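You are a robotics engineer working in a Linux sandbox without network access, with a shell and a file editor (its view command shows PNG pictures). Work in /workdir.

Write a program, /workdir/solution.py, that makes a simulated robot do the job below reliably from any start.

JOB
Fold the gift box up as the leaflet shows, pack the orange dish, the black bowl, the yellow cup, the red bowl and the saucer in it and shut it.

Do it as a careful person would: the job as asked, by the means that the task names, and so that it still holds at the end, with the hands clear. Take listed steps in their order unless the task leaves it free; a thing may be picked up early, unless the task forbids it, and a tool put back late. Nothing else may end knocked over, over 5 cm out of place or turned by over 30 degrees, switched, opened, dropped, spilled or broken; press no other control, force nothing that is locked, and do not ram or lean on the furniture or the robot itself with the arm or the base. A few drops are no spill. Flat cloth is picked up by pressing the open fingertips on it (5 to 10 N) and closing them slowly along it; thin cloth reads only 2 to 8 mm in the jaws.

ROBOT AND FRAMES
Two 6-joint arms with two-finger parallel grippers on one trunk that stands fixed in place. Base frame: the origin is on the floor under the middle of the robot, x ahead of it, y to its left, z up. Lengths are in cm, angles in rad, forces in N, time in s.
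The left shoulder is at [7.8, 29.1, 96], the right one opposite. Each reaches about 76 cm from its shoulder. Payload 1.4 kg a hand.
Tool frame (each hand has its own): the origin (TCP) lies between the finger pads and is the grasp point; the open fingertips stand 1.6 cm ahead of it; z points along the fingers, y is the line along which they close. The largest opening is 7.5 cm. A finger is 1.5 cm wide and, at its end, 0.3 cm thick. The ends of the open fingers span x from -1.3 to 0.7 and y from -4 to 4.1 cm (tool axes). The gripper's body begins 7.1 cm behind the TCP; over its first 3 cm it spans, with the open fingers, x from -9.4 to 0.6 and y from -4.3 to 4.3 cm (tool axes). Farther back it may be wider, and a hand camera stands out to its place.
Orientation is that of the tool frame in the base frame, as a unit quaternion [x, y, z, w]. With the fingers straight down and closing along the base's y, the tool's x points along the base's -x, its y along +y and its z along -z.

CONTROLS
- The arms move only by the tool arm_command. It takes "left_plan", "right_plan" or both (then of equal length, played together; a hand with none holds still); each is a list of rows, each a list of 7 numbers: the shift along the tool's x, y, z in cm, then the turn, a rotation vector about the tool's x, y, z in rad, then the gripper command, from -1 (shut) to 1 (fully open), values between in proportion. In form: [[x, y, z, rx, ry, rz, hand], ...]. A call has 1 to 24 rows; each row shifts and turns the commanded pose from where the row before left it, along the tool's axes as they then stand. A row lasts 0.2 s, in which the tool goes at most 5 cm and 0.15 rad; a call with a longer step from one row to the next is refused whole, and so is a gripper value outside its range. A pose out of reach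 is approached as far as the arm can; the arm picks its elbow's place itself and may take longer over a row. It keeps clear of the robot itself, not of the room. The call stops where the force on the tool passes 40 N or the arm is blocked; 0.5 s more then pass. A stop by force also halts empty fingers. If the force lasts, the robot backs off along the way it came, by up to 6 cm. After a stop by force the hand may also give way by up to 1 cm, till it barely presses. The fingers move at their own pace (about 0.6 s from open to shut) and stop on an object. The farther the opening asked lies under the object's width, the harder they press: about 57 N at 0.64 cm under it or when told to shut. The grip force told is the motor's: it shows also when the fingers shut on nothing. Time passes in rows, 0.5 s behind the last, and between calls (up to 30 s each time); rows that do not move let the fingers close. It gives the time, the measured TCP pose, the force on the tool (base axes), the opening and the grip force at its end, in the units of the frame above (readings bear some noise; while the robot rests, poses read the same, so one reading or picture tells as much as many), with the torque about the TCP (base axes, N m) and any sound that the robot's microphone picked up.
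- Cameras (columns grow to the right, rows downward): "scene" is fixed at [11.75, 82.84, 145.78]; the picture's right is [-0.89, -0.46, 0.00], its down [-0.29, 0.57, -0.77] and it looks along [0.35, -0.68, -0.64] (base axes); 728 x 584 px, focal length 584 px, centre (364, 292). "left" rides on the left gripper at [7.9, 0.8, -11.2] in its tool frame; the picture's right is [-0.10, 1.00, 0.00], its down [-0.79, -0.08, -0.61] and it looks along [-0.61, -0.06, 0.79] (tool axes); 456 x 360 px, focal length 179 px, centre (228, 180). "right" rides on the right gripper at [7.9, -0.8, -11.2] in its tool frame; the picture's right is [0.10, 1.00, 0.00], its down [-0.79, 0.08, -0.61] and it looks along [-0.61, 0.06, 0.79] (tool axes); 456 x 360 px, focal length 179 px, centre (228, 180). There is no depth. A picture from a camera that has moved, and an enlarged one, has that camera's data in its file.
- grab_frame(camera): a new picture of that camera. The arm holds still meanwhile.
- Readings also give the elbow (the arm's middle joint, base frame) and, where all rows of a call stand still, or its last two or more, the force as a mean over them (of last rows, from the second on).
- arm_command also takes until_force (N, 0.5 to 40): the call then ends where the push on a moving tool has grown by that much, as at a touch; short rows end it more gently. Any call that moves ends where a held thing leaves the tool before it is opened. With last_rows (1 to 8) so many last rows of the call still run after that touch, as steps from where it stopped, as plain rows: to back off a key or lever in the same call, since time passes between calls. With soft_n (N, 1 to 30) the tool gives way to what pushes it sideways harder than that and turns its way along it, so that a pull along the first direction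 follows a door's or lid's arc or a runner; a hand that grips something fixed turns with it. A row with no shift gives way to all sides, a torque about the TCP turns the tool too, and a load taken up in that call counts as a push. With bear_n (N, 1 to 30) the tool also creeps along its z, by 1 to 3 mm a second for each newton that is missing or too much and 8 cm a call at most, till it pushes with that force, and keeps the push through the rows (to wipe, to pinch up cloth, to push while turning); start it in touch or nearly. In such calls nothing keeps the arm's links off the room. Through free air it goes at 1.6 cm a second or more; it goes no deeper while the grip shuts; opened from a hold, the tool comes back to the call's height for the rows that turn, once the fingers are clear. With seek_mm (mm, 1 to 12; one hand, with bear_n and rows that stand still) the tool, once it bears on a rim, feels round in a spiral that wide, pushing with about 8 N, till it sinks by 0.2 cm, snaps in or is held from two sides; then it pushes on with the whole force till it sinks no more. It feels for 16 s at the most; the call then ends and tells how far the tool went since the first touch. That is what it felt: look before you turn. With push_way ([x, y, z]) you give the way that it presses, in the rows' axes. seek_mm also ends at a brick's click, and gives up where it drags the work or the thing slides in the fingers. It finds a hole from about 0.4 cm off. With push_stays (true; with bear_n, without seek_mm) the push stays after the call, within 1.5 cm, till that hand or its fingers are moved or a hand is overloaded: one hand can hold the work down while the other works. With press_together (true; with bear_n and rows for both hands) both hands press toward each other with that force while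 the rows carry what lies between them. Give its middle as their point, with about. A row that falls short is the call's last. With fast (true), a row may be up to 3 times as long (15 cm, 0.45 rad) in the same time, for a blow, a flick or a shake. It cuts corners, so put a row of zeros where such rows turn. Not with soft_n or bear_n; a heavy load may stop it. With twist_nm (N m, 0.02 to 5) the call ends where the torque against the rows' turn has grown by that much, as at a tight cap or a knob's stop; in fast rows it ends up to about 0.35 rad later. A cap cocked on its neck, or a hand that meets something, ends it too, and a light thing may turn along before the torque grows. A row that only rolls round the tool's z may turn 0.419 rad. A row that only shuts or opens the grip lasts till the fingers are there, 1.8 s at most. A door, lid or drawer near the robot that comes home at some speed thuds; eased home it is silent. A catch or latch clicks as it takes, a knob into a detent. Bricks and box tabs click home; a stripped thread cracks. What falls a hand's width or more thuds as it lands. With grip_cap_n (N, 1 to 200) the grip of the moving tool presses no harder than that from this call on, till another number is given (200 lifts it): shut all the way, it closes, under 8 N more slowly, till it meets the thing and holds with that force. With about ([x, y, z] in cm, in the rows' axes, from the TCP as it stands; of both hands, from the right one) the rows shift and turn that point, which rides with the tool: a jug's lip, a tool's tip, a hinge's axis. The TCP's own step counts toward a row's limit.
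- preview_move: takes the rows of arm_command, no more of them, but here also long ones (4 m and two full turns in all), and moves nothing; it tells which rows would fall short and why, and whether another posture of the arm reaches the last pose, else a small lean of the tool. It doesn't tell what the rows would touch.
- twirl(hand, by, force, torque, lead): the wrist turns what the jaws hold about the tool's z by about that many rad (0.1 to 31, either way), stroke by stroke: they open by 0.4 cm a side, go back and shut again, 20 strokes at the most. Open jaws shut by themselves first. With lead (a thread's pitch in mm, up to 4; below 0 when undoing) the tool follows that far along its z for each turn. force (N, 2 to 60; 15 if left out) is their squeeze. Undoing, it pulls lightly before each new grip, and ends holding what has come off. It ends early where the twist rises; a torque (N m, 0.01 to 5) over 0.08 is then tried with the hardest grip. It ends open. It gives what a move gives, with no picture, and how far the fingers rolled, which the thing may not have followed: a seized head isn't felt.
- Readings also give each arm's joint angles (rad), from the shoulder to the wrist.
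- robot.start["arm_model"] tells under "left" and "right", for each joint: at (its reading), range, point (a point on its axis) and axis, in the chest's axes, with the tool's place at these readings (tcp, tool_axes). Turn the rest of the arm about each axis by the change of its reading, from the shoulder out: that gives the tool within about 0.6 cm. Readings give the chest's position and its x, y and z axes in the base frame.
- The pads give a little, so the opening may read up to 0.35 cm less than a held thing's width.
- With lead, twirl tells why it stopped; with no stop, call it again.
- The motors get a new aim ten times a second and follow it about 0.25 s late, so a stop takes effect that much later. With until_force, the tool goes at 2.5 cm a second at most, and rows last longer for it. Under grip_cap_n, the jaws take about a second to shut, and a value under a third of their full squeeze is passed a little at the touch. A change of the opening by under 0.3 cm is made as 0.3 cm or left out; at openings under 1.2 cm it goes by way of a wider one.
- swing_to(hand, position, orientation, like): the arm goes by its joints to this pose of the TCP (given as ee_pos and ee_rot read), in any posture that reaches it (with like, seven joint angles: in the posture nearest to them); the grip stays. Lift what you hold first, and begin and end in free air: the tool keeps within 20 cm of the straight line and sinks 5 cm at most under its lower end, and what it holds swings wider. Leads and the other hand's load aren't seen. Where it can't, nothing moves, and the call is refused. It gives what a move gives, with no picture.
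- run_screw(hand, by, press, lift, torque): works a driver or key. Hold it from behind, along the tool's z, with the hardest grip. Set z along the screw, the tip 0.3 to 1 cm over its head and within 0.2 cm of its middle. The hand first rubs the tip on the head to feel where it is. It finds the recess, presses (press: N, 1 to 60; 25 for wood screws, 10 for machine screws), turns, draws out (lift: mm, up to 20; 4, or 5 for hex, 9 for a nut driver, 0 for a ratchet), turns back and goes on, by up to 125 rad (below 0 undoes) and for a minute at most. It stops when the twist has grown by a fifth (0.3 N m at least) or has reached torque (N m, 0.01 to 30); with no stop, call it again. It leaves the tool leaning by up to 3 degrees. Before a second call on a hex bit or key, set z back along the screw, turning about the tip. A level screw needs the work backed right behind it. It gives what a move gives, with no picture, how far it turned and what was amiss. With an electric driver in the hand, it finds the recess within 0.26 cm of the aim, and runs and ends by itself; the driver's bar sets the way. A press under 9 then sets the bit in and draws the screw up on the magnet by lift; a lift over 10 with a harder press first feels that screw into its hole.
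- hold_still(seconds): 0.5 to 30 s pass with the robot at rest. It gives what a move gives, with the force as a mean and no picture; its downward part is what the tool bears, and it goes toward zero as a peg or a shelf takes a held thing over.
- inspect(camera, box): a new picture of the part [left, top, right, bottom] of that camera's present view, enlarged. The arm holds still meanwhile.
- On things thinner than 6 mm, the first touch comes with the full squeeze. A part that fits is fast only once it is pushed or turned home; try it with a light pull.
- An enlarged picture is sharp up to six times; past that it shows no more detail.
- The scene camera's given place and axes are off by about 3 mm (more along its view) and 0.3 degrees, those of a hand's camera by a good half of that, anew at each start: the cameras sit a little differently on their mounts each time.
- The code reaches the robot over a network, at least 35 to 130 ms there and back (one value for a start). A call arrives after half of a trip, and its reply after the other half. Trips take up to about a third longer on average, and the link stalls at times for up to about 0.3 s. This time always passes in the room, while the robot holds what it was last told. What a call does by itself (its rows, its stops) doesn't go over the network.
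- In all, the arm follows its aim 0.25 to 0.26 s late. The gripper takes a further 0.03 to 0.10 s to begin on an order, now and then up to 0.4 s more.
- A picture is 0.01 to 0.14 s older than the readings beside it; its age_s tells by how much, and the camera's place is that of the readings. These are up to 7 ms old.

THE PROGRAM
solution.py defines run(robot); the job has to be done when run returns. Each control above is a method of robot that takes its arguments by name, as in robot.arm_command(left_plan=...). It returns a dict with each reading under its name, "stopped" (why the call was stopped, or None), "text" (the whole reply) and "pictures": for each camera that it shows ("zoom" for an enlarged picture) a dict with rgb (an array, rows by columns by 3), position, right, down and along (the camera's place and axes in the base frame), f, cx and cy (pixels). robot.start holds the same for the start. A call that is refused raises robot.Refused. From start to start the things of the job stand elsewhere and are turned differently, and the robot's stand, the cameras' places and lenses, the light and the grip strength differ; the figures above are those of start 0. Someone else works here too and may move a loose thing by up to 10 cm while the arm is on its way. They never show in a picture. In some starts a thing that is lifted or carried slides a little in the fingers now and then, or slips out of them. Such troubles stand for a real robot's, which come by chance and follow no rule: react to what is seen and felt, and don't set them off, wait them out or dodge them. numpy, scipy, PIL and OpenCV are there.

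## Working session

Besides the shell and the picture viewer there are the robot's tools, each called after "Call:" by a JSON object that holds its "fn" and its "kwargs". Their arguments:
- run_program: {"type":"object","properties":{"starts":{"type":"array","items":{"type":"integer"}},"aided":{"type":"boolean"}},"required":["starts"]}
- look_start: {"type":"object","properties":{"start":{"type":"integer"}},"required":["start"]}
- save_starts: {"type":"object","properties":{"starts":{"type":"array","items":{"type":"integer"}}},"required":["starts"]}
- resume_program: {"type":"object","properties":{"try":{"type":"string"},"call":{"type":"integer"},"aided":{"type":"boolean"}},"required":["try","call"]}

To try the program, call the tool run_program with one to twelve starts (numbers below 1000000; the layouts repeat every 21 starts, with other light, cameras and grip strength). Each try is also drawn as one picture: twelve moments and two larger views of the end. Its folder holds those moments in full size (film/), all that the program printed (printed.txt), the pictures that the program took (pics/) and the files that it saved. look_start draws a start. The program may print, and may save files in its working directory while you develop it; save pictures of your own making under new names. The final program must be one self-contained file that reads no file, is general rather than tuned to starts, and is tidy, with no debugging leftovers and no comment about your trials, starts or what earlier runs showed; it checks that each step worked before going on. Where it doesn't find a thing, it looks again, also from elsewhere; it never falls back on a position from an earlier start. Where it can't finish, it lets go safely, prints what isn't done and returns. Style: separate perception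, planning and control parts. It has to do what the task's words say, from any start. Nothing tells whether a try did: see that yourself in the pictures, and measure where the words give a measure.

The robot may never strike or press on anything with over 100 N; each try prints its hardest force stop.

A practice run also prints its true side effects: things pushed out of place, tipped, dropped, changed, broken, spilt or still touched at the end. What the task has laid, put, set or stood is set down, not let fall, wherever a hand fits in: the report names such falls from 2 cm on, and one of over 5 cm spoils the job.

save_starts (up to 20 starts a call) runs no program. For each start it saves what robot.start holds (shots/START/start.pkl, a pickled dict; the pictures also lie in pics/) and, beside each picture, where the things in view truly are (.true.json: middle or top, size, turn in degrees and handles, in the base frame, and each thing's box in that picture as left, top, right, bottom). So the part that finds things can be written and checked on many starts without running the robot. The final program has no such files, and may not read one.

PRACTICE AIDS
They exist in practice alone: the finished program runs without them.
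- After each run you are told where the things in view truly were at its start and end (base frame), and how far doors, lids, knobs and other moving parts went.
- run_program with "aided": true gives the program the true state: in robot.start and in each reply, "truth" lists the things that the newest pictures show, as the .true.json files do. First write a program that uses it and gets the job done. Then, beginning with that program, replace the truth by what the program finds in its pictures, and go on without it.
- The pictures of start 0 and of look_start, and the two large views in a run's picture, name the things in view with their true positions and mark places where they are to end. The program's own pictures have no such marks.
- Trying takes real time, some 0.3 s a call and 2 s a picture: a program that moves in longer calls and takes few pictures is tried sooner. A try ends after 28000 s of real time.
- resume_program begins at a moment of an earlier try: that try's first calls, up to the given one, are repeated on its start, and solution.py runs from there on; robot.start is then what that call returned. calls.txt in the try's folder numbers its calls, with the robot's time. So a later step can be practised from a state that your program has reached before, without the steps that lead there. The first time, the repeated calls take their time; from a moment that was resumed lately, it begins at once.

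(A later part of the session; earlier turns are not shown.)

```bash
cd /workdir && sed -n 470,640p src/f_job.py; cat src/e_control.py
```

```text
        """Grips a dish, after feeling the table beside it; returns the goal at which it does."""
        name, hand, (_, heading, *grip) = task.name, task.taken.hand, task.taken.style
        arm, planned, heading = self.arms[hand], self.room.dishes[name], heading + self.box.yaw
        taking = task.taking(self.box, planned)
        self.rest(OTHER[hand])
        self.travel(hand, taking.goal(planned, heading, *grip).backed(6))
        centre = self.spot_dish(hand, name, planned, 13)
        if centre is None:
            del self.room.dishes[name]
            raise Changed(f"the {name} isn't where it was")
        self.room.dishes[name] = centre
        if np.linalg.norm(centre - planned) > 3:
            raise Changed(f"the {name} isn't where it was")
        goal = taking.goal(centre, heading, *grip)
        self.rig.settle(hand, goal.backed(3), 0.2, 8)
        centre = self.spot_dish(hand, name, centre, 2)
        if centre is None:
            raise Setback(f"the {name} can't be seen from close by")
        goal = taking.goal(centre, heading, *grip)
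        touch = goal.but((TABLE - lowest_tip(goal.tcp, goal.rot, goal.opening)) * UP, force=-4 * UP)
        self.insist(hand, [goal.backed(2), goal, touch], 4, dwell=1)
        centre[2] = lowest_tip(*arm.pose(), arm.opening)
        felt = self.spot_dish(hand, name, centre, 1.5)
        goal = taking.goal(centre if felt is None else felt, heading, *grip)
        self.insist(hand, [goal], 4, dwell=1)
        self.insist(hand, [goal.but(opening=0.0)], 4, dwell=6, grip_cap_n=self.GRIP)
        return goal

    def holds(self, task):
        return task.width - 0.9 < self.arms[task.way.hand].opening < task.width + 0.5

    def set_down(self, hand, goal):
        """Lowers a held dish till it bears on what is under it, and opens the jaws slowly."""
        arm, holding = self.arms[hand], goal.but(opening=None)
        self.rig.settle(hand, holding.but(3 * UP), 0.2, 8)
        self.insist(hand, [holding.but(UP), holding, holding.but(force=-3.5 * UP)], 3, dwell=1)
        down = holding.but(point=arm.point(goal.at), force=-UP)
        path = [down.but(opening=opening) for opening in steps(arm.opening, goal.opening, 0.4) for _ in range(2)]
        self.insist(hand, path, 4, dwell=2)
        self.insist(hand, [unloaded(path[-1]).but(height * UP) for height in (0, 2.5, 7)], 5, free=True)

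    def bring(self, task, taken):
        """Takes a dish from the goal at which it was gripped to the task's spot."""
        hand, name, style = task.way.hand, task.name, task.way.style
        arm = self.arms[hand]

        def check_grip():
            if not self.holds(task):
                raise Setback(f"the {name} isn't in the hand")

        check_grip()
        self.rig.move({hand: [taken.but(7 * UP, opening=None)]}, 8, free=True)
        check_grip()
        self.travel(hand, task.goals(self.box, style)[1], name)
        check_grip()
        if isinstance(task, Pack):
            view = self.rig.view(hand)
            view.hide(arm.point(TIP - UP) + (DISHES[name].points - UP) * 1.3, 0.3)
            if not (self.belief.update(view) or self.belief.update(self.picture("scene"))):
                raise Setback("the box isn't as expected")
        self.set_down(hand, task.goals(self.box, style)[0])

    def transfer(self, task):
        """Moves a dish, or puts it back if it can't be brought to its spot; then looks where it stands."""
        hand, name, taken = task.way.hand, task.name, self.take(task)
        try:
            self.bring(task, taken)
        except Setback:
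            if self.holds(task) and self.arms[hand].squeeze > 3:
                self.rig.move({hand: [unloaded(self.arms[hand].goal).but(5 * UP, opening=None)]}, 8, free=True)
                self.travel(hand, taken.but(7 * UP), name)
                self.set_down(hand, taken)
            raise
        finally:
            del self.room.dishes[name]
        centre = self.spot_dish(hand, name, self.box.point(task.way.style[0]), 3)
        if centre is not None:
            self.room.dishes[name] = centre

    def count_packed(self):
        """A dish that lies in the box is packed, unless it would hinder the lid and can be taken again."""
        for name, centre in list(self.room.dishes.items()):
            spot, task = self.box.local(centre), Pack(name, self.box)
            if self.belief.locked and np.abs(spot[:2]).max() < 7.5 and (
                    task.gaps(spot[None], self.box)[0] > -0.8 or self.planner.attempts[str(task)] > 3
                    or self.planner.choose_transfer(task, self.box) == math.inf):
                self.belief.contents[name] = vec(*spot[:2], CARD)
                del self.room.dishes[name]


# ======================================================================================
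# The job
# ======================================================================================

class Job(Folding, Packing):
    SKILLS = {Drag: Folding.drag, Slide: Folding.drag, Prise: Folding.prise, Bend: Folding.bend,
              Flatten: Folding.flatten, Swing: Folding.swing, Raise: Folding.raise_front, Break: Folding.break_top,
              Tuck: Folding.tuck, Seat: Folding.seat, Lift: Folding.lift_lid, Push: Folding.push_lid,
              Shut: Folding.shut, Park: Packing.transfer, Draw: Packing.transfer, Pack: Packing.transfer}
    SETBACKS = 6

    def __init__(self, robot):
        super().__init__(robot)
        self.doubts = None      # after a setback, the creases that may have changed

    def carry_out(self, task):
        """Makes one attempt at a task."""
        if self.planner.attempts[str(task)] >= task.tries:
            raise Failed(f"no attempt to {task} has worked")
        try:
            self.SKILLS[type(task)](self, task)
        except Changed as change:
            print(f"{task}: {change}")
            self.let_go_of_all()
        except Setback as setback:
            print(f"{task}: {setback}")
            self.doubts = [name for name in task.touched if not (self.belief.locked and name in FRONT)]
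        finally:
            self.planner.note(task)

    def take_stock(self):
        self.let_go_of_all()
        self.belief.loosen_place(1.5)
        for name in self.doubts:
            self.belief.loosen(name, 15 * DEG)
        self.review(min(HANDS, key=lambda hand: np.linalg.norm(self.arms[hand].point() - self.box.point(UP))), self.doubts)
        self.doubts = None

    def step(self):
        """Does the next task; returns whether there was one."""
        if self.doubts is not None:
            self.take_stock()
        self.seek_dishes()
        self.count_packed()
        task = self.planner.plan(self.box)
        if task:
            self.carry_out(task)
        else:
            for hand in HANDS:
                self.rest(hand)
        return task is not None

    def work(self):
        setbacks = 0
        while setbacks < self.SETBACKS:
            try:
                if not self.step():
                    return
                setbacks = 0
            except Setback as setback:
                print(setback)
                setbacks += 1
                self.doubts = list(self.doubts or []) if setbacks < 3 else [
                    name for name in NAMES[1:] if not (self.belief.locked and name in FRONT)]
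        raise Failed("things aren't as expected")

    def give_up(self, reason):
        self.let_go_of_all()
        left = dict.fromkeys(str(task) for task, _ in self.planner.remaining(self.box))
        print(f"Stopped, as {reason}. Not done: {', '.join(left) or 'clear the hands'}.")


def run(robot):
    job = Job(robot)
    try:
        job.survey()
        job.work()
        print("The box is folded, packed and shut.")
    except (Failed, Setback) as reason:
        job.give_up(reason)

# ======================================================================================
# Control
# ======================================================================================

class Arm:
    """One arm: turns goals into rows, allowing for its calibration, friction and softness."""

    def __init__(self, hand, belief, reply):
        self.hand, self.belief = hand, belief
        self.q = None
        self.read(reply)
        self.aim = self.q.copy()            # joint angles last commanded
        self.aim_pose = self.read_pose
        self.sag = np.zeros(6)              # lag at rest that is neither friction nor load
        self.heading = np.zeros(6)          # the way each joint last went
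        self.grip = self.opening
        self.goal = Goal(self.point(), self.pose()[1])

    def read(self, reply):
        q = np.array(reply[self.hand + "_joint angles"])[[0, 1, 3, 4, 5, 6]]
        if self.q is not None:
            self.belief.arm_moved(self.hand, q - self.q)
        self.q = q
        self.read_pose = (np.array(reply[self.hand + "_ee_pos"]),
                          Rotation.from_quat(reply[self.hand + "_ee_rot"]).as_matrix())
        self.opening = reply[self.hand + "_opening"]
        self.squeeze = reply[self.hand + "_grasp_force"]
        self.wrench = np.array([*reply[self.hand + "_wrist_force"], *reply[self.hand + "_moment"]])

    @property
    def strain(self):
        """Each joint's lag behind its command: its torque over its stiffness."""
        return self.aim - self.q - self.sag

    def twist_per_state(self):
        return self.belief.arm_twist(self.hand, self.q, self.strain)

    def pose(self):
        """The true TCP and orientation, as far as they are known."""
        twist = self.twist_per_state() @ self.belief.mean
        return self.read_pose[0] + twist[:3], turn(twist[3:]) @ self.read_pose[1]

    def point(self, at=TIP):
        tcp, rot = self.pose()
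        return tcp + rot @ at

    def load(self, at=TIP):
        """The force that the tool exerts at a point, from the joints' lag."""
        tcp, rot = self.read_pose
        per_newton = jacobian(self.hand, self.q, tcp + rot @ at)[:3].T / 100 / JOINT_STIFFNESS[:, None]
        lag = self.strain - JOINT_SLACK * self.heading
        return np.linalg.lstsq(per_newton / JOINT_SLACK[:, None], lag / JOINT_SLACK, rcond=None)[0]

    def lag_for(self, q, goal):
        tcp, rot = forward(self.hand, q)
        lag = give(self.hand, q, tcp + rot @ goal.at, goal.force, goal.moment)
        return lag / max(1.0, overreach(self.hand, q, lag))

    def posture(self):
        """The joint angles of a faultless arm that had its tool where this one truly is."""
        q = inverse(self.hand, *self.pose())
        return q if joint_margin(q) > -0.2 else self.q

    def joints_for(self, goal, guess):
        """The readings at which the tool is truly at a goal, and the lag that exerts its load."""
        q = guess
        for _ in range(3):
            lag = self.lag_for(q, goal)
            twist = self.belief.arm_twist(self.hand, q, lag) @ self.belief.mean
            q = inverse(self.hand, goal.tcp - twist[:3], turn(-twist[3:]) @ goal.rot)
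            if joint_margin(q) < -0.1:
                raise Setback(f"the {self.hand} hand can't reach {np.round(goal.point)}")
        return q, self.lag_for(q, goal)

    def waypoints(self, goals, step, turn_step):
        """Goals a row apart, from where the tool is; a load sets in gently, as the tool may not be in touch yet."""
        last = self.goal.but(point=self.point(self.goal.at), rot=self.pose()[1])
        for goal in goals:
            count = None
            while count != 1:
                distance = np.linalg.norm(goal.point - last.tcp - last.rot @ goal.at)
                force_step = min(6.0, 1.2 + 0.5 * np.linalg.norm(last.force))
                count = math.ceil(max(1, distance / step, np.linalg.norm(rotvec_of(last.rot.T @ goal.rot)) / turn_step,
                                      np.linalg.norm(goal.force - last.force) / force_step) - 1e-6)
                last = last.toward(goal, 1 / count)
                yield last

    def aims(self, goals, step, turn_step):
        """Joint commands with finger openings, one a row."""
        q, lag, aims = self.q, self.lag_for(self.q, self.goal), []
        for goal in self.waypoints(goals, step, turn_step):
            q_next, lag_next = self.joints_for(goal, q)
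            self.heading = np.where(np.abs(q_next - q) > 0.0015, np.sign(q_next - q),
                                    np.where(np.abs(lag_next - lag) > 0.003, np.sign(lag_next - lag), self.heading))
            q, lag = q_next, lag_next
            if goal.opening is not None:
                self.grip = goal.opening
            aims.append((q + lag + self.sag + JOINT_SLACK * self.heading, self.grip))
        self.goal = goals[-1]
        return aims

    def rows(self, aims, limit=1):
        rows = []
        for aim, grip in aims:
            self.aim = np.clip(aim, JOINT_LOW, JOINT_HIGH)
            (tcp, rot), (tcp_next, rot_next) = self.aim_pose, forward(self.hand, self.aim)
            spin = rotvec_of(rot.T @ rot_next)
            count = math.ceil(max(1, np.linalg.norm(tcp_next - tcp) / 4.9 / limit, np.linalg.norm(spin) / 0.148 / limit))
            for i in range(count):
                shift = (rot @ turn(spin * i / count)).T @ (tcp_next - tcp) / count
                rows.append([*shift.tolist(), *(spin / count).tolist(),
                             float(np.clip(2 * grip / FULL_OPENING - 1, -1, 1))])
            self.aim_pose = tcp_next, rot_next
        return rows

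    def learn_sag(self):
        """After a move through free air, the lag that friction doesn't explain is sag; if it is far too
        much for that, the robot's commanded pose isn't where it was taken to be."""
        lag = self.aim - self.q - JOINT_SLACK * self.heading
        if np.abs(lag).max() < 0.05:
            self.sag = lag
        else:
            self.aim = self.aim - lag + self.sag
            self.aim_pose = forward(self.hand, self.aim)

    def infer_command(self):
        """The robot has not taken the rows as given; the motors' torque tells where its command is."""
        self.aim = self.q + self.sag - give(self.hand, self.q, self.read_pose[0], self.wrench[:3], 100 * self.wrench[3:])
        self.aim_pose = forward(self.hand, self.aim)
        self.goal = Goal(self.point(), self.pose()[1], force=self.load())

    def forget_command(self):
        """The robot has set its commanded pose to the measured one."""
        self.aim, self.aim_pose = self.q.copy(), self.read_pose
        self.heading = np.zeros(6)
        self.goal = Goal(self.point(), self.pose()[1])


class Rig:
    """Both arms and the cameras."""

    def __init__(self, robot):
        self.robot = robot
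        self.belief = Belief()
        self.arms = {hand: Arm(hand, self.belief, robot.start) for hand in HANDS}
        self.scene_picture = robot.start["pictures"]["scene"]
        self.clicks = 0

    @property
    def box(self):
        return self.belief.box

    def call(self, name, **arguments):
        try:
            reply = getattr(self.robot, name)(**arguments)
        except self.robot.Refused as refusal:
            for arm in self.arms.values():
                arm.infer_command()
            raise Setback(f"a call was refused: {refusal}") from refusal
        if "left_joint angles" in reply:
            for arm in self.arms.values():
                arm.read(reply)
        self.clicks += reply["text"].partition("heard:")[2].partition("\n")[0].count("click")
        return reply

    def play(self, plans, **options):
        """Sends rows, which have to be played to their end."""
        length = max(len(rows) for rows in plans.values())
        for rows in plans.values():
            rows += [[0.0] * 6 + rows[-1][6:]] * (length - len(rows))
        for first in range(0, length, 24):
            reply = self.call("arm_command", **options,
                              **{hand + "_plan": rows[first:first + 24] for hand, rows in plans.items()})
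            if reply["stopped"]:
                for hand in plans:
                    self.arms[hand].forget_command()
                raise Setback(reply["stopped"])
            if "out of reach" in reply["text"]:
                for hand in plans:
                    self.arms[hand].infer_command()
                raise Setback("a move fell short")

    def move(self, goals, speed=10.0, free=False, dwell=0, **options):
        """Takes hands through lists of goals at about that many cm a second."""
        plans = {}
        for hand, path in goals.items():
            arm = self.arms[hand]
            aims = arm.aims(path, speed * 0.2, min(0.13, speed * 0.025))
            plans[hand] = arm.rows(aims + aims[-1:] * dwell)
        self.play(plans, **options)
        if free:
            for hand in goals:
                self.arms[hand].learn_sag()

    def settle(self, hand, goal, tolerance=0.25, speed=10.0):
        """Moves through free air and corrects until the tool is at the goal."""
        arm = self.arms[hand]
        for _ in range(3):
            self.move({hand: [goal]}, speed, free=True)
            if (np.linalg.norm(arm.point(goal.at) - goal.point) < tolerance
                    and np.linalg.norm(rotvec_of(arm.pose()[1].T @ goal.rot)) < tolerance / 10):
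                break

    def view(self, camera, picture=None):
        """A picture with its camera corrected and the robot's own parts masked."""
        if picture is None:
            picture = self.call("grab_frame", camera=camera)["pictures"][camera]
        if camera == "scene":
            matrix = np.zeros((6, len(self.belief.mean)))
            matrix[:, Belief.SCENE] = np.eye(6)
            view = View(picture, np.array(picture["position"], float), matrix)
        else:
            view = View(picture, self.arms[camera].read_pose[0], self.arms[camera].twist_per_state())
        view.correct(self.belief.mean)
        for hand, arm in self.arms.items():
            tcp, rot = arm.pose()
            hulls = [hull @ rot.T + tcp for hull in hand_hulls(arm.opening)]
            if hand == camera:
                hulls = hulls[:-2]
            else:
                hulls += link_hulls(hand, arm.q)
            for hull in hulls:
                view.hide(hull, 0.15 if hand == camera else 0.5)
        return view

    def scene_close_up(self, centre, radius):
        """An enlarged view from the scene camera."""
        whole = self.view("scene", self.scene_picture)
        pixel, depth = whole.project(centre)
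        height, width = whole.hidden.shape
        half = min(radius * whole.f / depth / height * 2, 1.0) * vec(width, height) / 2
        pixel = np.clip(pixel, half, vec(width, height) - half)
        window = [int(v) for v in (*(pixel - half), *(pixel + half))]
        return self.view("scene", self.call("inspect", camera="scene", box=window)["pictures"]["zoom"])
```

```bash
cd /workdir && cat dev/dbg.py; cat dev/mk.sh; cat dev/vb.py; cat tmp/s2.py; cat tmp/s2r.py
```

```text
import pickle, traceback, base64, time, json, zlib, sys, types
np.set_printoptions(precision=2, suppress=True, linewidth=200)
LOG=open('log.txt','w'); DET=open('detail.txt','w')
def det(*a): print(*a,file=DET,flush=True)
def log(*a): print(*a,file=LOG,flush=True); det(*a)
D=math.degrees; RAD=math.radians
def overlay(box,view):
    z=2 if view.rgb.shape[1]<500 else 1.25
    im=cv2.resize(view.rgb,None,fx=z,fy=z,interpolation=cv2.INTER_CUBIC).copy()
    index,points,across,miss,w=match_rims(box,view,3)
    for p,m,ww in zip(view.project(points)[0],miss,w):
        cv2.circle(im,tuple(((p+.5)*z*4).astype(int).tolist()),5,(0,255,0) if ww>.2 and abs(m)<1.5*(1 if z==2 else 2) else (255,0,0),-1,cv2.LINE_AA,2)
    return im
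class Spy:
    def __init__(s,robot,n): s.r=robot; s.n=n; s.start=robot.start; s.Refused=robot.Refused; s.truth={}; s.fresh={}; s.t=0; s.upd(robot.start)
    def upd(s,r):
        if r.get('truth'):
            s.fresh={t['name']:t for t in r['truth']}; s.truth.update(s.fresh)
        s.t=r.get('t',s.t)
    def __getattr__(s,name):
        def f(**k):
            s.n+=1
            r=getattr(s.r,name)(**k); s.upd(r)
            if r.get('stopped'): (det if 'left the tool' in r['stopped'] else log)('  ',s.n,'STOP',r['stopped'][11:62])
            for l in r['text'].split('\n'):
                if any(w in l for w in('click','heard','short','thud')) and name!='preview_move': log('  ',s.n,'TXT',l.replace('out of reach, approached as far as the arm can','SHORT')[:130])
            return r
        return f
def tname(n): return 'gift box '+n.replace('near','left').replace('far','right').replace('wing','lid wing').replace('flap','lid flap')
def short(n): return 'Fw' if n=='far wing' else ''.join(w[0] for w in n.split()) if ' ' in n else n
def state_line(rig,names=None,truth=None):
    b=rig.box; T=truth or rig.robot.fresh; t=T.get('gift box'); out=[]
    for n in NAMES[1:]:
        now=T.get(tname(n),{}).get('now'); a=D(b.angles[n])
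        if (names is None and abs(a)>3 and not 83<a<93) or n in (names or ()) or (now is not None and abs(now-a)>(5 if names is None else 7) and n not in('wall top','inner wall')):
            out.append(f"{short(n)} {a:.0f}"+(f"±{D(rig.belief.spread(n)):.0f}" if rig.belief.spread(n)>.04 else '')+(f"/{now:.0f}" if now is not None else ''))
    return f"{b.x:.0f},{b.y:.0f},{D(b.yaw):.0f}"+(f"(e{math.hypot(t['centre'][0]-b.x,t['centre'][1]-b.y):.1f})"+(f" tilt{t['tilt']}" if t['tilt']>2 else '') if t else '')+' '+' '.join(out)
def show(rig,hand,goal):
    a=rig.arms[hand]; b=rig.box; at=goal.at
    det(f"   {rig.robot.n} {hand[0]} at",b.local(a.point(at)).round(1),'goal',b.local(goal.point).round(1),'drot',np.degrees(b.rot.T@rotvec_of(a.pose()[1]@goal.rot.T)).round(),'F',(b.rot.T@a.load(at)).round(),'o',a.opening,a.squeeze,rig.devs[hand].split(']')[1])
def freeze(job):
    r=job.rig.robot; job.rig.robot=None; pic=job.rig.scene_picture; job.rig.scene_picture={**pic,'rgb':np.zeros_like(pic['rgb'])}
    try: return pickle.dumps((r.n,r.truth,job))
    finally: job.rig.robot=r; job.rig.scene_picture=pic
_m=sys.modules.setdefault('sol',types.ModuleType('sol'))
for _k,_v in list(globals().items()):
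    if isinstance(_v,type) and _v.__module__==Job.__module__: setattr(_m,_k,_v)
for _k,_v in vars(_m).items():
    if isinstance(_v,type): _v.__module__='sol'
def mark(job,tag=''):
    open(f's{job.rig.robot.n}.pkl','wb').write(zlib.compress(freeze(job)))
    if tag: log('MARK',job.rig.robot.n,tag)
def tfold(rig,n): return RAD(rig.robot.truth[tname(n)]['now'])
_update=Belief.update
def update(self,view,*a,**k):
    rig=JOB.rig; before=(self.mean.copy(),self.cov.copy()); ok=_update(self,view,*a,**k); f=self.last_fit
    d={k:v for k,v in vars(view).items() if k not in('log','rgb')}
    open(f'v{rig.robot.n:04d}.pkl','wb').write(zlib.compress(pickle.dumps((before,d,cv2.imencode('.png',view.rgb)[1],rig.robot.fresh,self.mean,self.locked,self.contents))))
    det(f" {rig.robot.n} {'look' if ok else 'NOFIT'} {'scene' if view.rgb.shape[1]>500 else 'hand'} sh{f.share:.2f}/{f.matched}/{f.surprise:.0f}",state_line(rig))
    if not ok: NOFIT.append(rig.robot.n)
    cv2.imwrite(f'o{rig.robot.n:04d}.jpg',overlay(rig.box,view)[...,::-1],[1,85])
    return ok
NOFIT=[]
Belief.update=update
_spot=Packing.spot_dish
def spot(self,hand,name,around,half):
    view=self.rig.view(hand); centre,score=find_dish(view,colour_kinds(view),DISHES[name],around,(half,half)); t=self.rig.robot.fresh.get(name)
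    det(f' {self.rig.robot.n} spot {name} {score:.2f}',centre.round(1),t and (t['centre'],t.get('tilt')))
    im=cv2.resize(view.rgb,None,fx=2,fy=2,interpolation=cv2.INTER_CUBIC)
    for p in view.project(centre+DISHES[name].points)[0]: cv2.circle(im,tuple(((p+.5)*8).astype(int).tolist()),5,(0,255,0),-1,cv2.LINE_AA,2)
    cv2.imwrite(f'o{self.rig.robot.n:04d}.jpg',im[...,::-1],[1,85])
    return centre if score>0.45 else None
Packing.spot_dish=spot
_move=Rig.move
def move(self,goals,speed=10.0,free=False,**k):
    _move(self,goals,speed,free,**k)
    if not free:
        for h in goals: show(self,h,goals[h][-1])
Rig.move=move
_play=Rig.play
def play(self,plans,**k):
    n0=self.robot.n; ends={h:self.arms[h].aim_pose for h in plans}
    def dev(h,pose): a=self.arms[h]; return f"{h[0]} dev {(pose[0]-a.read_pose[0]).round(1)} {np.linalg.norm(pose[0]-a.read_pose[0]):.1f} {np.linalg.norm(rotvec_of(pose[1]@a.read_pose[1].T)):.2f} W{np.linalg.norm(a.wrench[:3]):.0f}"
    try: _play(self,plans,**k)
    except Setback as e:
        if 'stopped in row' in str(e) and 'left the' not in str(e):
            row=int(str(e).split()[3])+24*(self.robot.n-n0-1)
            for h,rows in plans.items():
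                t,R=ends[h]
                for r in rows[row:][::-1]: R=R@turn(r[3:6]).T; t=t-R@vec(*r[:3])
                log('     ',dev(h,(t,R)),row,len(rows))
        raise
    self.devs={h:dev(h,ends[h]) for h in plans}
Rig.play=play
def print(*a,**k):
    import builtins
    builtins.print(*a,**k) if k else (det if 'stopped in' in str(a[0]) else log)('  !',*a)
_carry_out=Job.carry_out
def carry_out(self,task):
    r=self.rig.robot; mark(self); w=task.way; n,t=r.n,r.t; NOFIT.clear()
    head=f"{n} {type(task).__name__} {short(task.name)} {w.hand[0]}({','.join(f'{x:.1f}' for x in w.style if np.ndim(x)==0)})"
    det('##',head,task.holder and task.holder.style)
    try: _carry_out(self,task)
    finally:
        extra=''
        if task.name in DISHES:
            c=self.room.dishes.get(task.name); T=r.truth.get(task.name)
            extra=f" at {None if c is None else self.box.local(c).round(1)} want {np.round(w.style[0][:2],1)}"+(f" true {self.box.local(T['centre']).round(1)} tilt {T.get('tilt')}" if T else '')
        if isinstance(task,(Drag,Slide)): extra=f"want {(task.path[-1]*vec(1,1,57.3)).round()} yaw/{r.fresh.get('gift box',{}).get('yaw')}"
        names=FRONT if isinstance(task,(Raise,Break,Seat)) else ['back wall','lid'] if isinstance(task,(Lift,Push)) else [task.name]
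        log(head,f'{r.t-t:.0f}s',state_line(self.rig,names),extra,f'nofit{sorted(set(NOFIT))}' if NOFIT else '')
Job.carry_out=carry_out
def peek(job,tag,hand,names=('front wall','wall top','inner wall'),cams=('scene',)):
    f={}
    for c in (*cams,hand): job.rig.call('grab_frame',camera=c); f.update(job.rig.robot.fresh)
    a=job.arms[hand]; b=job.box; t=f.get('gift box',{})
    log(f"  {job.rig.robot.n} t{job.rig.robot.t:.0f} {tag}",' '.join(f"{short(n)} {f[tname(n)]['now']:.0f}" for n in names if tname(n) in f),t.get('centre'),t.get('yaw'),t.get('tilt'),f"S{a.squeeze:.0f} o{a.opening:.2f}",b.local(a.point(a.goal.at)).round(1),b.local(a.goal.point).round(1),(b.rot.T@a.load(a.goal.at)).round())
def main(job): job.work()
def run(robot):
    global JOB
    t0=time.time()
    try:
        if STATE:
            n,truth,JOB=pickle.loads(zlib.decompress(base64.b64decode(STATE))); JOB.rig.robot=Spy(robot,n); JOB.rig.robot.truth=truth
        else:
            JOB=Job(Spy(robot,0)); JOB.survey(); log('begin',state_line(JOB.rig),list(JOB.room.dishes))
        main(JOB)
    except Exception: log(traceback.format_exc()[-500:])
    log(f'end {JOB.rig.robot.n} t{JOB.rig.robot.t:.0f} wall {time.time()-t0:.0f}')
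_learn=Arm.learn_sag
def learn(self):
    lag=self.aim-self.q-JOINT_SLACK*self.heading
    if abs(lag).max()>0.04: det(f'  {JOB.rig.robot.n} RESYNC' if abs(lag).max()>=0.05 else f'  {JOB.rig.robot.n} bigsag',self.hand[0],(lag*1000).round())
    _learn(self)
Arm.learn_sag=learn
#!/bin/bash
# usage: mk.sh body.py [run call]
cd /workdir
cat src/[a-y]_*.py dev/dbg.py > solution.py
if [ -n "$2" ]; then echo "STATE='$(base64 -w0 runs/$(printf %03d $2)_*$4/s$3.pkl)'" >> solution.py; else echo "STATE=None" >> solution.py; fi
cat $1 >> solution.py
python3 -m py_compile solution.py
exec(open('/workdir/dev/off.py').read())
import re,os
def tname(n): return 'gift box '+n.replace('near','left').replace('far','right').replace('wing','lid wing').replace('flap','lid flap')
def loadv(f):
    before,d,png,T,mean,locked,contents=pickle.loads(zlib.decompress(open(f,'rb').read()))
    v=View.__new__(View); vars(v).update(d); v.rgb=cv2.imdecode(png,1); v.log=np.log(cv2.GaussianBlur(v.rgb.astype(np.float32),(0,0),0.7)+6)
    b=Belief(); b.mean,b.cov=before[0].copy(),before[1].copy(); b.locked,b.contents=locked,contents
    return b,v,{n:T[tname(n)]['now'] for n in NAMES[1:] if tname(n) in T},mean,T
def index(d):
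    """n -> (task kind, ok, line)"""
    out={};kind='';head=0
    for l in open(d+'/detail.txt'):
        if l.startswith('##'): kind=l.split()[2]; head=int(l.split()[1]); moved=False
        if re.match(r'\s+\d+ [lr] at',l): last=int(l.split()[0])
        m=re.match(r' (\d+) (look|NOFIT) (\w+)',l)
        if m: out.setdefault(int(m[1]),[kind,False,m[3],head]); out[int(m[1])][1]|=m[2]=='look'
    return out
exec(open('/workdir/dev/vb.py').read())
k=int(sys.argv[1]); rows=[]; cases=[]
for d in sorted(glob.glob('/workdir/runs/07[56]_*')):
    seen=Counter()
    for n,(kind,ok,cam,head) in index(d).items():
        if kind in('Raise','Break','Tuck','Seat'): cases.append((d,n,kind,cam))
t0=time.time(); seen=Counter()
for d,n,kind,cam in cases[k::2]:
    b,v,T,mean,_=loadv(f'{d}/v{n:04d}.pkl')
    if not all(x in T for x in FRONT) or T['front wall']<5 or b.locked: continue
    key=(d,cam,round(T['front wall']/10),round(T['inner wall']/15)); seen[key]+=1
    if seen[key]>2: continue
    gs=[(90,78,101,3,3,3),(50,25,35,10,8,20)]
    guesses=[(with_front(b.box,*g[:3]),dict(zip(FRONT,vec(*g[3:])*DEG))) for g in gs]
    b.loosen_place(.3); ok=b.recognise(v,guesses); box=b.box; tf=T['wall top']+T['inner wall']
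    rows.append((d[15:].replace('_start','/')[4:],n,cam[0],ok,round(T['front wall']),round(T['wall top']),round(tf),round(D(box.fold('front wall'))-T['front wall']),round(D(box.fold('inner wall'))-tf),round(D(b.spread('front wall'))),round(b.last_fit.share,2),round(b.last_fit.surprise)))
pickle.dump(rows,open(f'/workdir/tmp/s2_{k}.pkl','wb')); print(len(rows),time.time()-t0)
import pickle,numpy as np
rows=sum((pickle.load(open(f'/workdir/tmp/s2_{k}.pkl','rb')) for k in(0,1)),[])
for cam in'hs':
    r=[x for x in rows if x[2]==cam]; ok=[x for x in r if x[3]]
    print(cam,len(r),'ok',len(ok),'fw err',np.percentile([abs(x[7]) for x in ok],[50,75,90,100]),'total err',np.percentile([abs(x[7]+x[8]) for x in ok],[50,75,90,100]))
print('bad',*[' '.join(map(str,x[:3]+x[4:]))+';' for x in rows if x[3] and (abs(x[7])>7 or abs(x[7]+x[8])>12)])
print('nofit',*[' '.join(map(str,x[:3]+x[4:7]+x[10:]))+';' for x in rows if not x[3]])
```

```bash
cd /workdir && cat src/d_plan2.py
```

```text
# ======================================================================================
# Planning: reach, clearance, routes and the place of the box
# ======================================================================================
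# A margin is positive when all is well; one unit is about a centimetre or a tenth of a radian.

HAND_PLANES = [np.unique(ConvexHull(part).equations.round(5), axis=0) for part in hand_hulls(0.0)[4:]]
PLATFORM_FRONT, PLATFORM_TOP = 16.3, 89.0
BENT_ELBOW = 0.68
AMPLE = 1.5


def strain(margin):
    """What a short margin costs."""
    return np.where(margin > 0, np.maximum(0, AMPLE - margin) ** 2 / AMPLE, math.inf)


def raised_points(box, touched=()):
    """Points of the card and the contents that stand above the table, and which of them lie on certain panels."""
    points = np.vstack([card_points(box)] + [box.point(spot) + DISHES[name].points for name, spot in box.contents.items()])
    gripped = np.zeros(len(points), bool)
    gripped[:len(CARD_PANEL)] = np.isin(CARD_PANEL, [NAMES.index(name) for name in touched])
    raised = points[:, 2] > TABLE + 0.6
    return points[raised], gripped[raised]


def hand_margin(goal, points, gripped):
    """Clearance of the hand from the table and from points, of which some may be between the jaws."""
    local = (points - goal.tcp) @ goal.rot
    from_finger = np.column_stack([local[:, 0], np.abs(local[:, 1]) - goal.opening / 2, local[:, 2]])[~gripped]
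    margin = AMPLE
    for k, planes in enumerate(HAND_PLANES):
        near = from_finger if k < 4 else local
        if len(near):
            margin = min(margin, (near @ planes[:, :3].T + planes[:, 3]).max(1).min() - (0.1 if k < 3 else 0.5))
    for k, hull in enumerate(hand_hulls(goal.opening)):
        if k not in (0, 4):
            margin = min(margin, (hull @ goal.rot[2]).min() + goal.tcp[2] - TABLE - (0.4 if k in (1, 5) else 1.0))
    return margin


def posture_margin(q):
    return np.minimum(10 * joint_margin(q) - 1, np.nan_to_num(10 * (q[..., 2] - BENT_ELBOW), nan=-9))


def balls_gap(first, second):
    """The least gap between two sets of balls, for any leading axes."""
    (a, radii), (b, other_radii) = first, second
    squares = dot(a, a)[..., None] + dot(b, b)[..., None, :] - 2 * a @ b.swapaxes(-1, -2)
    return (np.sqrt(np.maximum(squares, 0)) - radii[:, None] - other_radii).min((-1, -2))


def platform_margin(balls):
    centres, radii = balls
    beyond = np.maximum(centres[..., [0, 2]] - vec(PLATFORM_FRONT, PLATFORM_TOP), 0)
    return (np.linalg.norm(beyond, axis=-1) - radii)[..., :-4].min(-1) - 1.5


def place_rotations(places):
    out, side = arm_plane(places[:, 2])
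    return np.stack([out, side, 0 * out + UP], -1)


def at_places(points, places):
    """Points of a box that stands at the origin, for each of many places (rows of x, y and yaw)."""
    return points @ place_rotations(places).swapaxes(1, 2) + (places * vec(1, 1, 0))[:, None]


def path_between(start, end):
    count = np.linalg.norm((end - start) * vec(1, 1, 20)) + 1
    return start + steps(0, 1, 1 / count)[:, None] * (end - start)


class Way:
    """One hand and one style for a task, with the goals for a box that stands at the origin."""

    def __init__(self, hand, style, goals, support, cost, tall):
        self.hand, self.style, self.support, self.cost, self.tall = hand, style, np.array(support), cost, tall
        self.opening = max(goal.opening for goal in goals)
        self.tcps, self.rots, self.points, self.forces, self.moments = (
            np.array([getattr(goal, key) for goal in goals]) for key in ("tcp", "rot", "point", "force", "moment"))


class Planner:
    DRAG_COST, PARK_COST, RETRY_COST, CLOSED = 1.5, 1.5, 0.6, 30.0
    GRID = np.stack(np.meshgrid(np.arange(26, 57, 3), np.arange(-24, 13, 4), np.arange(-40, 41, 10) * DEG,
                                indexing="ij"), -1)

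    def __init__(self, room):
        self.room = room
        self.maps = {}
        self.attempts, self.tried = Counter(), Counter()    # of tasks, and of their ways
        self.here = Counter()                               # of tasks since the box was last moved

    # ---- One task ----

    def room_margin(self, balls):
        centres, radii = balls
        return np.minimum(platform_margin(balls), (self.room.leaflet_distance(centres) - radii).min(-1) - 0.5)

    def in_the_way(self, balls, names):
        """For each dish, whether an arm comes too near it; the last axes of the balls are goal, ball and place."""
        centres, radii = balls
        return [(self.room.dish_distance(name, centres) - radii).min((-1, -2)) < 0.8 for name in names]

    def ways(self, task, box, shapes, shifts=()):
        """The ways in which a hand keeps clear of the box itself, the least awkward first."""
        box = box.placed(0, 0, 0)
        clouds = [raised_points(shape.placed(0, 0, 0), task.touched) for shape in shapes]
        points = clouds[0][0]
        tall = cKDTree(points) if len(clouds) == 1 and (points[:, 2] > TABLE + 10).any() else None
        ways = []
        for style in task.styles(box):
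            goals = task.goals(box, style)
            margin = task.brush + min(hand_margin(goal, *cloud) for goal, cloud in zip(itertools.cycle(goals), clouds))
            cost = task.awkwardness(style) + strain(margin)
            if margin > 0:
                support = task.support(box, style)
                for shifted in (box.placed(*shift) for shift in shifts):
                    goals, support = goals + task.goals(shifted, style), support + task.support(shifted, style)
                ways += [Way(hand, style, goals, support, cost + self.RETRY_COST * self.tried[str(task), hand, str(style)], tall)
                         for hand in task.hands]
        return sorted(ways, key=lambda way: way.cost)

    def note(self, task):
        """Should a task be needed again, other ways and places than those it has had are the better."""
        self.attempts[str(task)] += 1
        if isinstance(task, (Drag, Slide)):
            self.here.clear()
        else:
            self.here[str(task)] += 1
            self.tried[str(task), task.way.hand, str(task.way.style)] += 1

    def rate(self, way, places, index, dishes=()):
        """Of the places with some indices, those where a way is open; its cost and the arm's balls there.

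        The balls are those of the arm as it lies and as it is commanded.
        """
        rots = place_rotations(places[index])
        q = inverse(way.hand, at_places(way.tcps, places[index]), rots[:, None] @ way.rots)
        margin = np.minimum(posture_margin(q).min(1),
                            self.room.table_margin(at_places(way.support, places[index])).min(1) * 2 - 2)
        index, rots, q, margin = (array[margin > 0] for array in (index, rots, q, margin))
        if len(index) == 0:
            return index, margin, None
        lag = give(way.hand, q, at_places(way.points, places[index]), way.forces @ rots.swapaxes(1, 2),
                   way.moments @ rots.swapaxes(1, 2))
        lying, commanded = (arm_balls(way.hand, posture, way.opening) for posture in (q, q + lag))
        margins = [10 * joint_margin(q + lag), 20 * (0.28 - np.linalg.norm(lag[..., 3:], axis=-1)),
                   5 * (1.25 - overreach(way.hand, q, lag)), self.room_margin(lying), platform_margin(commanded)]
        if way.tall:
            local = (lying[0][..., -10:, :] - (places[index] * vec(1, 1, 0))[:, None, None]) @ rots[:, None]
            margins.append((way.tall.query(local, distance_upper_bound=10)[0] - lying[1][-10:]).min(-1))
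        cost = way.cost + strain(np.minimum(margin, np.min(margins, (0, 2))))
        cost = cost + self.PARK_COST * 2 * sum(self.in_the_way(lying, dishes))
        return index, cost, (np.concatenate([lying[0], commanded[0]], 2), np.tile(lying[1], 2))

    def best(self, task, box, places, depth, dishes=()):
        """For each place the least cost of a task, with the worker's and the holder's way.

        Holders are sought for that many of each hand's best ways.
        """
        shapes, everywhere = task.shapes(box), np.arange(len(places))
        costs = {hand: np.full((len(places), depth), math.inf) for hand in HANDS}
        workers = {hand: np.full((len(places), depth), None) for hand in HANDS}
        centres = {}
        for way in self.ways(task, box, shapes, task.shifts):
            known = costs[way.hand]
            index, cost, balls = self.rate(way, places, everywhere[known.max(1) > way.cost], dishes)
            better = cost < known[index].max(1)
            if better.any():
                slots = index[better], known[index[better]].argmax(1)
                centres.setdefault(way.hand, np.zeros((*known.shape, *balls[0].shape[1:])))[slots] = balls[0][better]
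                known[slots], workers[way.hand][slots] = cost[better], way
        total, chosen = np.full(len(places), math.inf), np.full((len(places), 2), None)

        def offer(index, cost, hand, holder):
            better = cost.min(1) < total[index]
            index, slots = index[better], cost[better].argmin(1)
            total[index], chosen[index, 0], chosen[index, 1] = cost[better].min(1), workers[hand][index, slots], holder

        if not task.holding:
            for hand in HANDS:
                offer(everywhere, costs[hand], hand, None)
        for holder in self.ways(task.holding, box, shapes, task.shifts) if task.holding else ():
            hand = OTHER[holder.hand]
            index, cost, balls = self.rate(holder, places, everywhere[costs[hand].min(1) + holder.cost < total], dishes)
            if len(index):
                gaps = balls_gap((centres[hand][index], balls[1]), (balls[0][:, None], balls[1])).min(-1)
                offer(index, costs[hand][index] + cost[:, None] + strain(gaps / 2 - 1.2), hand, holder)
        return total, chosen

    def choose(self, task, box):
        """Gives a task its best way where the box stands; returns the cost."""
        cost, chosen = self.best(task, box, box.place[None], 12 if task.holding else 1, list(self.room.dishes))
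        task.way, task.holder = chosen[0]
        return cost[0]

    def by_grip(self, task, box):
        """The best cost and way of grasping a dish, for each hand and grip."""
        others, found = [name for name in self.room.dishes if name != task.name], {}
        for way in self.ways(task, box, task.shapes(box)):
            key = way.hand, task.grip(way.style)
            if way.cost < found.get(key, [math.inf])[0]:
                cost = self.rate(way, box.place[None], np.arange(1), others)[1].min(initial=math.inf)
                if cost < found.get(key, [math.inf])[0]:
                    found[key] = cost, way
        return found

    def choose_transfer(self, task, box):
        """Gives a task that moves a dish its best ways of taking it and of putting it down; returns the cost."""
        takes = self.by_grip(task.taking(box, self.room.dishes[task.name]), box)
        puts = self.by_grip(task, box)
        options = [(takes[key][0] + puts[key][0], takes[key][1], puts[key][1]) for key in takes if key in puts]
        cost, task.taken, task.way = min(options, key=lambda row: row[0], default=(math.inf, None, None))
        return cost

    def parking(self, name, box, path=()):
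        """The task of putting a dish within easy reach, clear of the box where it is and where it will go."""
        card = at_places(card_points(box.placed(0, 0, 0))[::3], np.array([box.place, *path]))
        spots = level_grid(vec(45, 0, TABLE), (24, 66), 2.0).reshape(-1, 3)
        clearance = cKDTree(card.reshape(-1, 3)[:, :2]).query(spots[:, :2])[0] - DISHES[name].radius
        margins = [clearance - 3, self.room.table_margin(spots) - 4.5, self.room.leaflet_distance(spots) - 9,
                   np.linalg.norm(spots - self.room.dishes[name], axis=1) - 5]
        margins += [self.room.dish_distance(other, spots) - 6.5 for other in self.room.dishes if other != name]
        chosen = []
        for hand in HANDS:
            merit = (np.minimum(clearance, 14) - 0.3 * np.abs(np.linalg.norm((spots - arm_base(hand))[:, :2], axis=1) - 42)
                     - 0.06 * np.linalg.norm(spots - self.room.dishes[name], axis=1))
            merit[np.min(margins, 0) < 0] = -math.inf
            for _ in range(2):
                if merit.max() > -math.inf:
                    chosen.append(spots[merit.argmax()])
                    merit[np.linalg.norm(spots - chosen[-1], axis=1) < 8] = -math.inf
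        for kind in (Park, Draw):
            task = kind(name, [box.local(spot) for spot in chosen])
            if self.choose_transfer(task, box) < math.inf:
                return task
        raise Failed(f"the {name} can't be moved")

    # ---- The whole job ----

    def remaining(self, box):
        """The tasks that are left, each with the box as it should be by then."""
        tasks = []
        while task := next_task(box, self.attempts):
            if isinstance(task, Pack) and task.name in self.room.dishes:
                task.hands = [min(HANDS, key=lambda hand: np.linalg.norm(self.room.dishes[task.name] - arm_base(hand)))]
            tasks.append((task, box))
            box = task.outcome(box)
        return tasks

    def standing_room(self, box, places):
        """Where the box has its floor on the table and is clear of the leaflet and the robot."""
        floor = np.column_stack([PANELS["floor"].outline, [TABLE] * 4])
        card = at_places(card_points(box.placed(0, 0, 0))[::5], places)
        return ((self.room.table_margin(at_places(floor, places)).min(1) > 0.8)
                & (self.room.leaflet_distance(card).min(1) > 1.5) & (card[..., 0].min(1) > PLATFORM_FRONT + 1))

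    def cost_map(self, task, box, anew=False):
        """A task's cost at each place of the grid, with a share of the cost round it, as the box may slide."""
        key = str(task), tuple(task.hands)
        if anew or key not in self.maps:
            places = self.GRID.reshape(-1, 3)
            cost, free = np.full(len(places), self.CLOSED), self.standing_room(box, places)
            cost[free] = np.minimum(self.best(task, box, places[free], 2 if task.holding else 1)[0], self.CLOSED)
            around = uniform_filter(np.minimum(cost, cost.min() + 5).reshape(self.GRID.shape[:3]), 3, mode="nearest")
            self.maps[key] = cost + 0.3 * np.maximum(0, around.ravel() - cost)
        return self.maps[key]

    def swept_dishes(self, box, path):
        """The dishes that the box would meet on a path, or that its raised lid would keep the hands from."""
        card = at_places(card_points(box.placed(0, 0, 0))[::2], path[::-2])
        berth = np.full(card.shape[:2], 2.5)
        berth[0, card[0, :, 2] > TABLE + 8] = 9.0
        return [name for name in self.room.dishes if (self.room.dish_distance(name, card * vec(1, 1, 0)) < berth).any()]

    def dragging(self, box, path):
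        """The cost and the task of taking the box along a path of places."""
        task = Slide() if box.locked else Drag()
        task.path = path
        task.shifts = (path[[len(path) // 2, -1]] - box.place) @ box.rot
        return self.choose(task, box), task

    def relocation(self, box, tasks, cost_here):
        """The task of moving the box, if the rest of the job is the easier for it."""
        places, later = self.GRID.reshape(-1, 3), 0.0
        for task, shape in tasks[:0:-1]:
            later = later + self.cost_map(task, shape)
            later = np.minimum(later, later.min() + self.DRAG_COST + 1)
        apart = np.linalg.norm((places - box.place) * vec(1, 1, 20), axis=1)
        now = self.cost_map(*tasks[0], anew=cost_here > 2.5)
        failures = self.here[str(tasks[0][0])]
        best_total, best = min(cost_here + failures, self.CLOSED + 5) + (later + 0 * apart)[apart.argmin()], None
        totals = np.where((apart > 2 + failures) & (now < self.CLOSED), now + later + self.DRAG_COST + 0.04 * apart, math.inf)
        options = []
        for k in np.argsort(totals)[:120]:
            path = path_between(box.place, places[k])
            if totals[k] < best_total and self.standing_room(box, path[len(path) // 2:]).all():
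                options.append((totals[k] + self.PARK_COST * len(self.swept_dishes(box, path)), path))
        for total, path in sorted(options, key=lambda row: row[0])[:20]:
            if total + 0.5 < best_total:
                cost, task = self.dragging(box, path)
                if total + cost / 2 < best_total:
                    best_total, best = total + cost / 2, task
        return best

    def plan(self, box):
        """The next task with its ways: one of the job's, or moving the box or a dish to make room for it."""
        tasks = self.remaining(box)
        if not tasks:
            return None
        task = tasks[0][0]
        cost = self.choose(task, box)
        drag = self.relocation(box, tasks, cost)
        if drag:
            for name in self.swept_dishes(box, drag.path):
                return self.parking(name, box, drag.path)
            task = drag
        elif cost == math.inf:
            raise Failed(f"no hand can {task}")
        elif isinstance(task, Pack):
            return task if self.choose_transfer(task, box) < cost + 4 else self.parking(task.name, box)
        elif isinstance(task, Lift):
            for name in self.swept_dishes(Push().outcome(box), box.place[None]):
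                return self.parking(name, box)
        for way in filter(None, (task.way, task.holder)):
            balls = self.rate(way, box.place[None], np.arange(1))[2]
            lying = balls[0][:, :, :len(balls[1]) // 2], balls[1][:len(balls[1]) // 2]
            for name, near in zip(self.room.dishes, self.in_the_way(lying, self.room.dishes)):
                if near[0]:
                    return self.parking(name, box, drag.path if drag else ())
        return task

    # ---- Routes and lookouts ----

    def clearance(self, hand, opening, box, other_balls, held=None):
        """A function that tells how clear of everything an arm is in its postures."""
        tree = cKDTree(np.vstack([raised_points(box)[0], box.point((0, 0, 0))]))

        def margins(q):
            centres, radii = balls = arm_balls(hand, q, opening)
            distances = [centres[..., 2] - TABLE, tree.query(centres, distance_upper_bound=15)[0]]
            distances += [self.room.dish_distance(name, centres) for name in self.room.dishes if name != held]
            return np.min([self.room_margin(balls), (np.min(distances, 0) - radii).min(-1),
                           balls_gap(balls, other_balls) - 2], 0)

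        return margins

    def route(self, hand, start, end, margins):
        """Goals that take a hand from one posture to another, clear of everything."""
        def lifted(q, height):
            tcp, rot = forward(hand, q)
            raised = inverse(hand, tcp + height * UP, rot)
            return raised if posture_margin(raised) > -0.5 else q - vec(0, height / 50, 0, 0, 0, 0)

        if joint_margin(end) < -0.05:
            raise Setback(f"the {hand} hand's goal is out of reach")
        generator = np.random.default_rng(0)
        ends = np.minimum(margins(np.array([start, end])), 2.5) - 0.3
        for attempt in range(600):
            height = (0, 4, 8, 14, 20)[attempt % 5]
            vias = [start, lifted(start, height), lifted(end, height), end]
            if attempt >= 5:
                via = (vias[1] + vias[2]) / 2 + generator.normal(size=6) * min(0.6, 0.1 + attempt / 300)
                if posture_margin(via) < 0:
                    continue
                vias.insert(2, via)
            path = np.array([a + part * (b - a) for a, b in zip(vias, vias[1:])
                             for part in steps(0, 1, 0.07 / (np.abs((b - a) * vec(1, 1, 1, 0.6, 0.6, 0.6)).max() + 1e-6))])
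            tcps, rots = forward(hand, path)
            wanted = np.min([ends[k] + 0.3 * np.linalg.norm(tcps - forward(hand, q)[0], axis=1)
                             for k, q in enumerate((start, end))], 0)
            if (margins(path) >= np.minimum(wanted, 2.5)).all():
                return [Goal(tcp + rot @ TIP, rot) for tcp, rot in zip(tcps, rots)]
        raise Setback(f"no clear route for the {hand} hand")

    def lookout(self, hand, target, bearing, margins):
        """A goal from which the hand's camera sees a point, if it can from a bearing off the arm's own."""
        own = math.atan2(*(target - arm_base(hand))[1::-1])
        for distance, part, lean in itertools.product((33, 40, 48), (1, 0.5, 0), vec(0, 15, -15, 30, 45) * DEG):
            rot = rz(own + part * bearing) @ ry(-lean) @ DOWN
            goal = Goal(target, rot, CAMERA_PLACE + distance * CLEAR_SIGHT, FULL_OPENING)
            q = inverse(hand, goal.tcp, rot)
            if posture_margin(q) > 0.5 and margins(q) > 3:
                return goal.but(point=goal.tcp + rot @ TIP, at=TIP)
        return None
```

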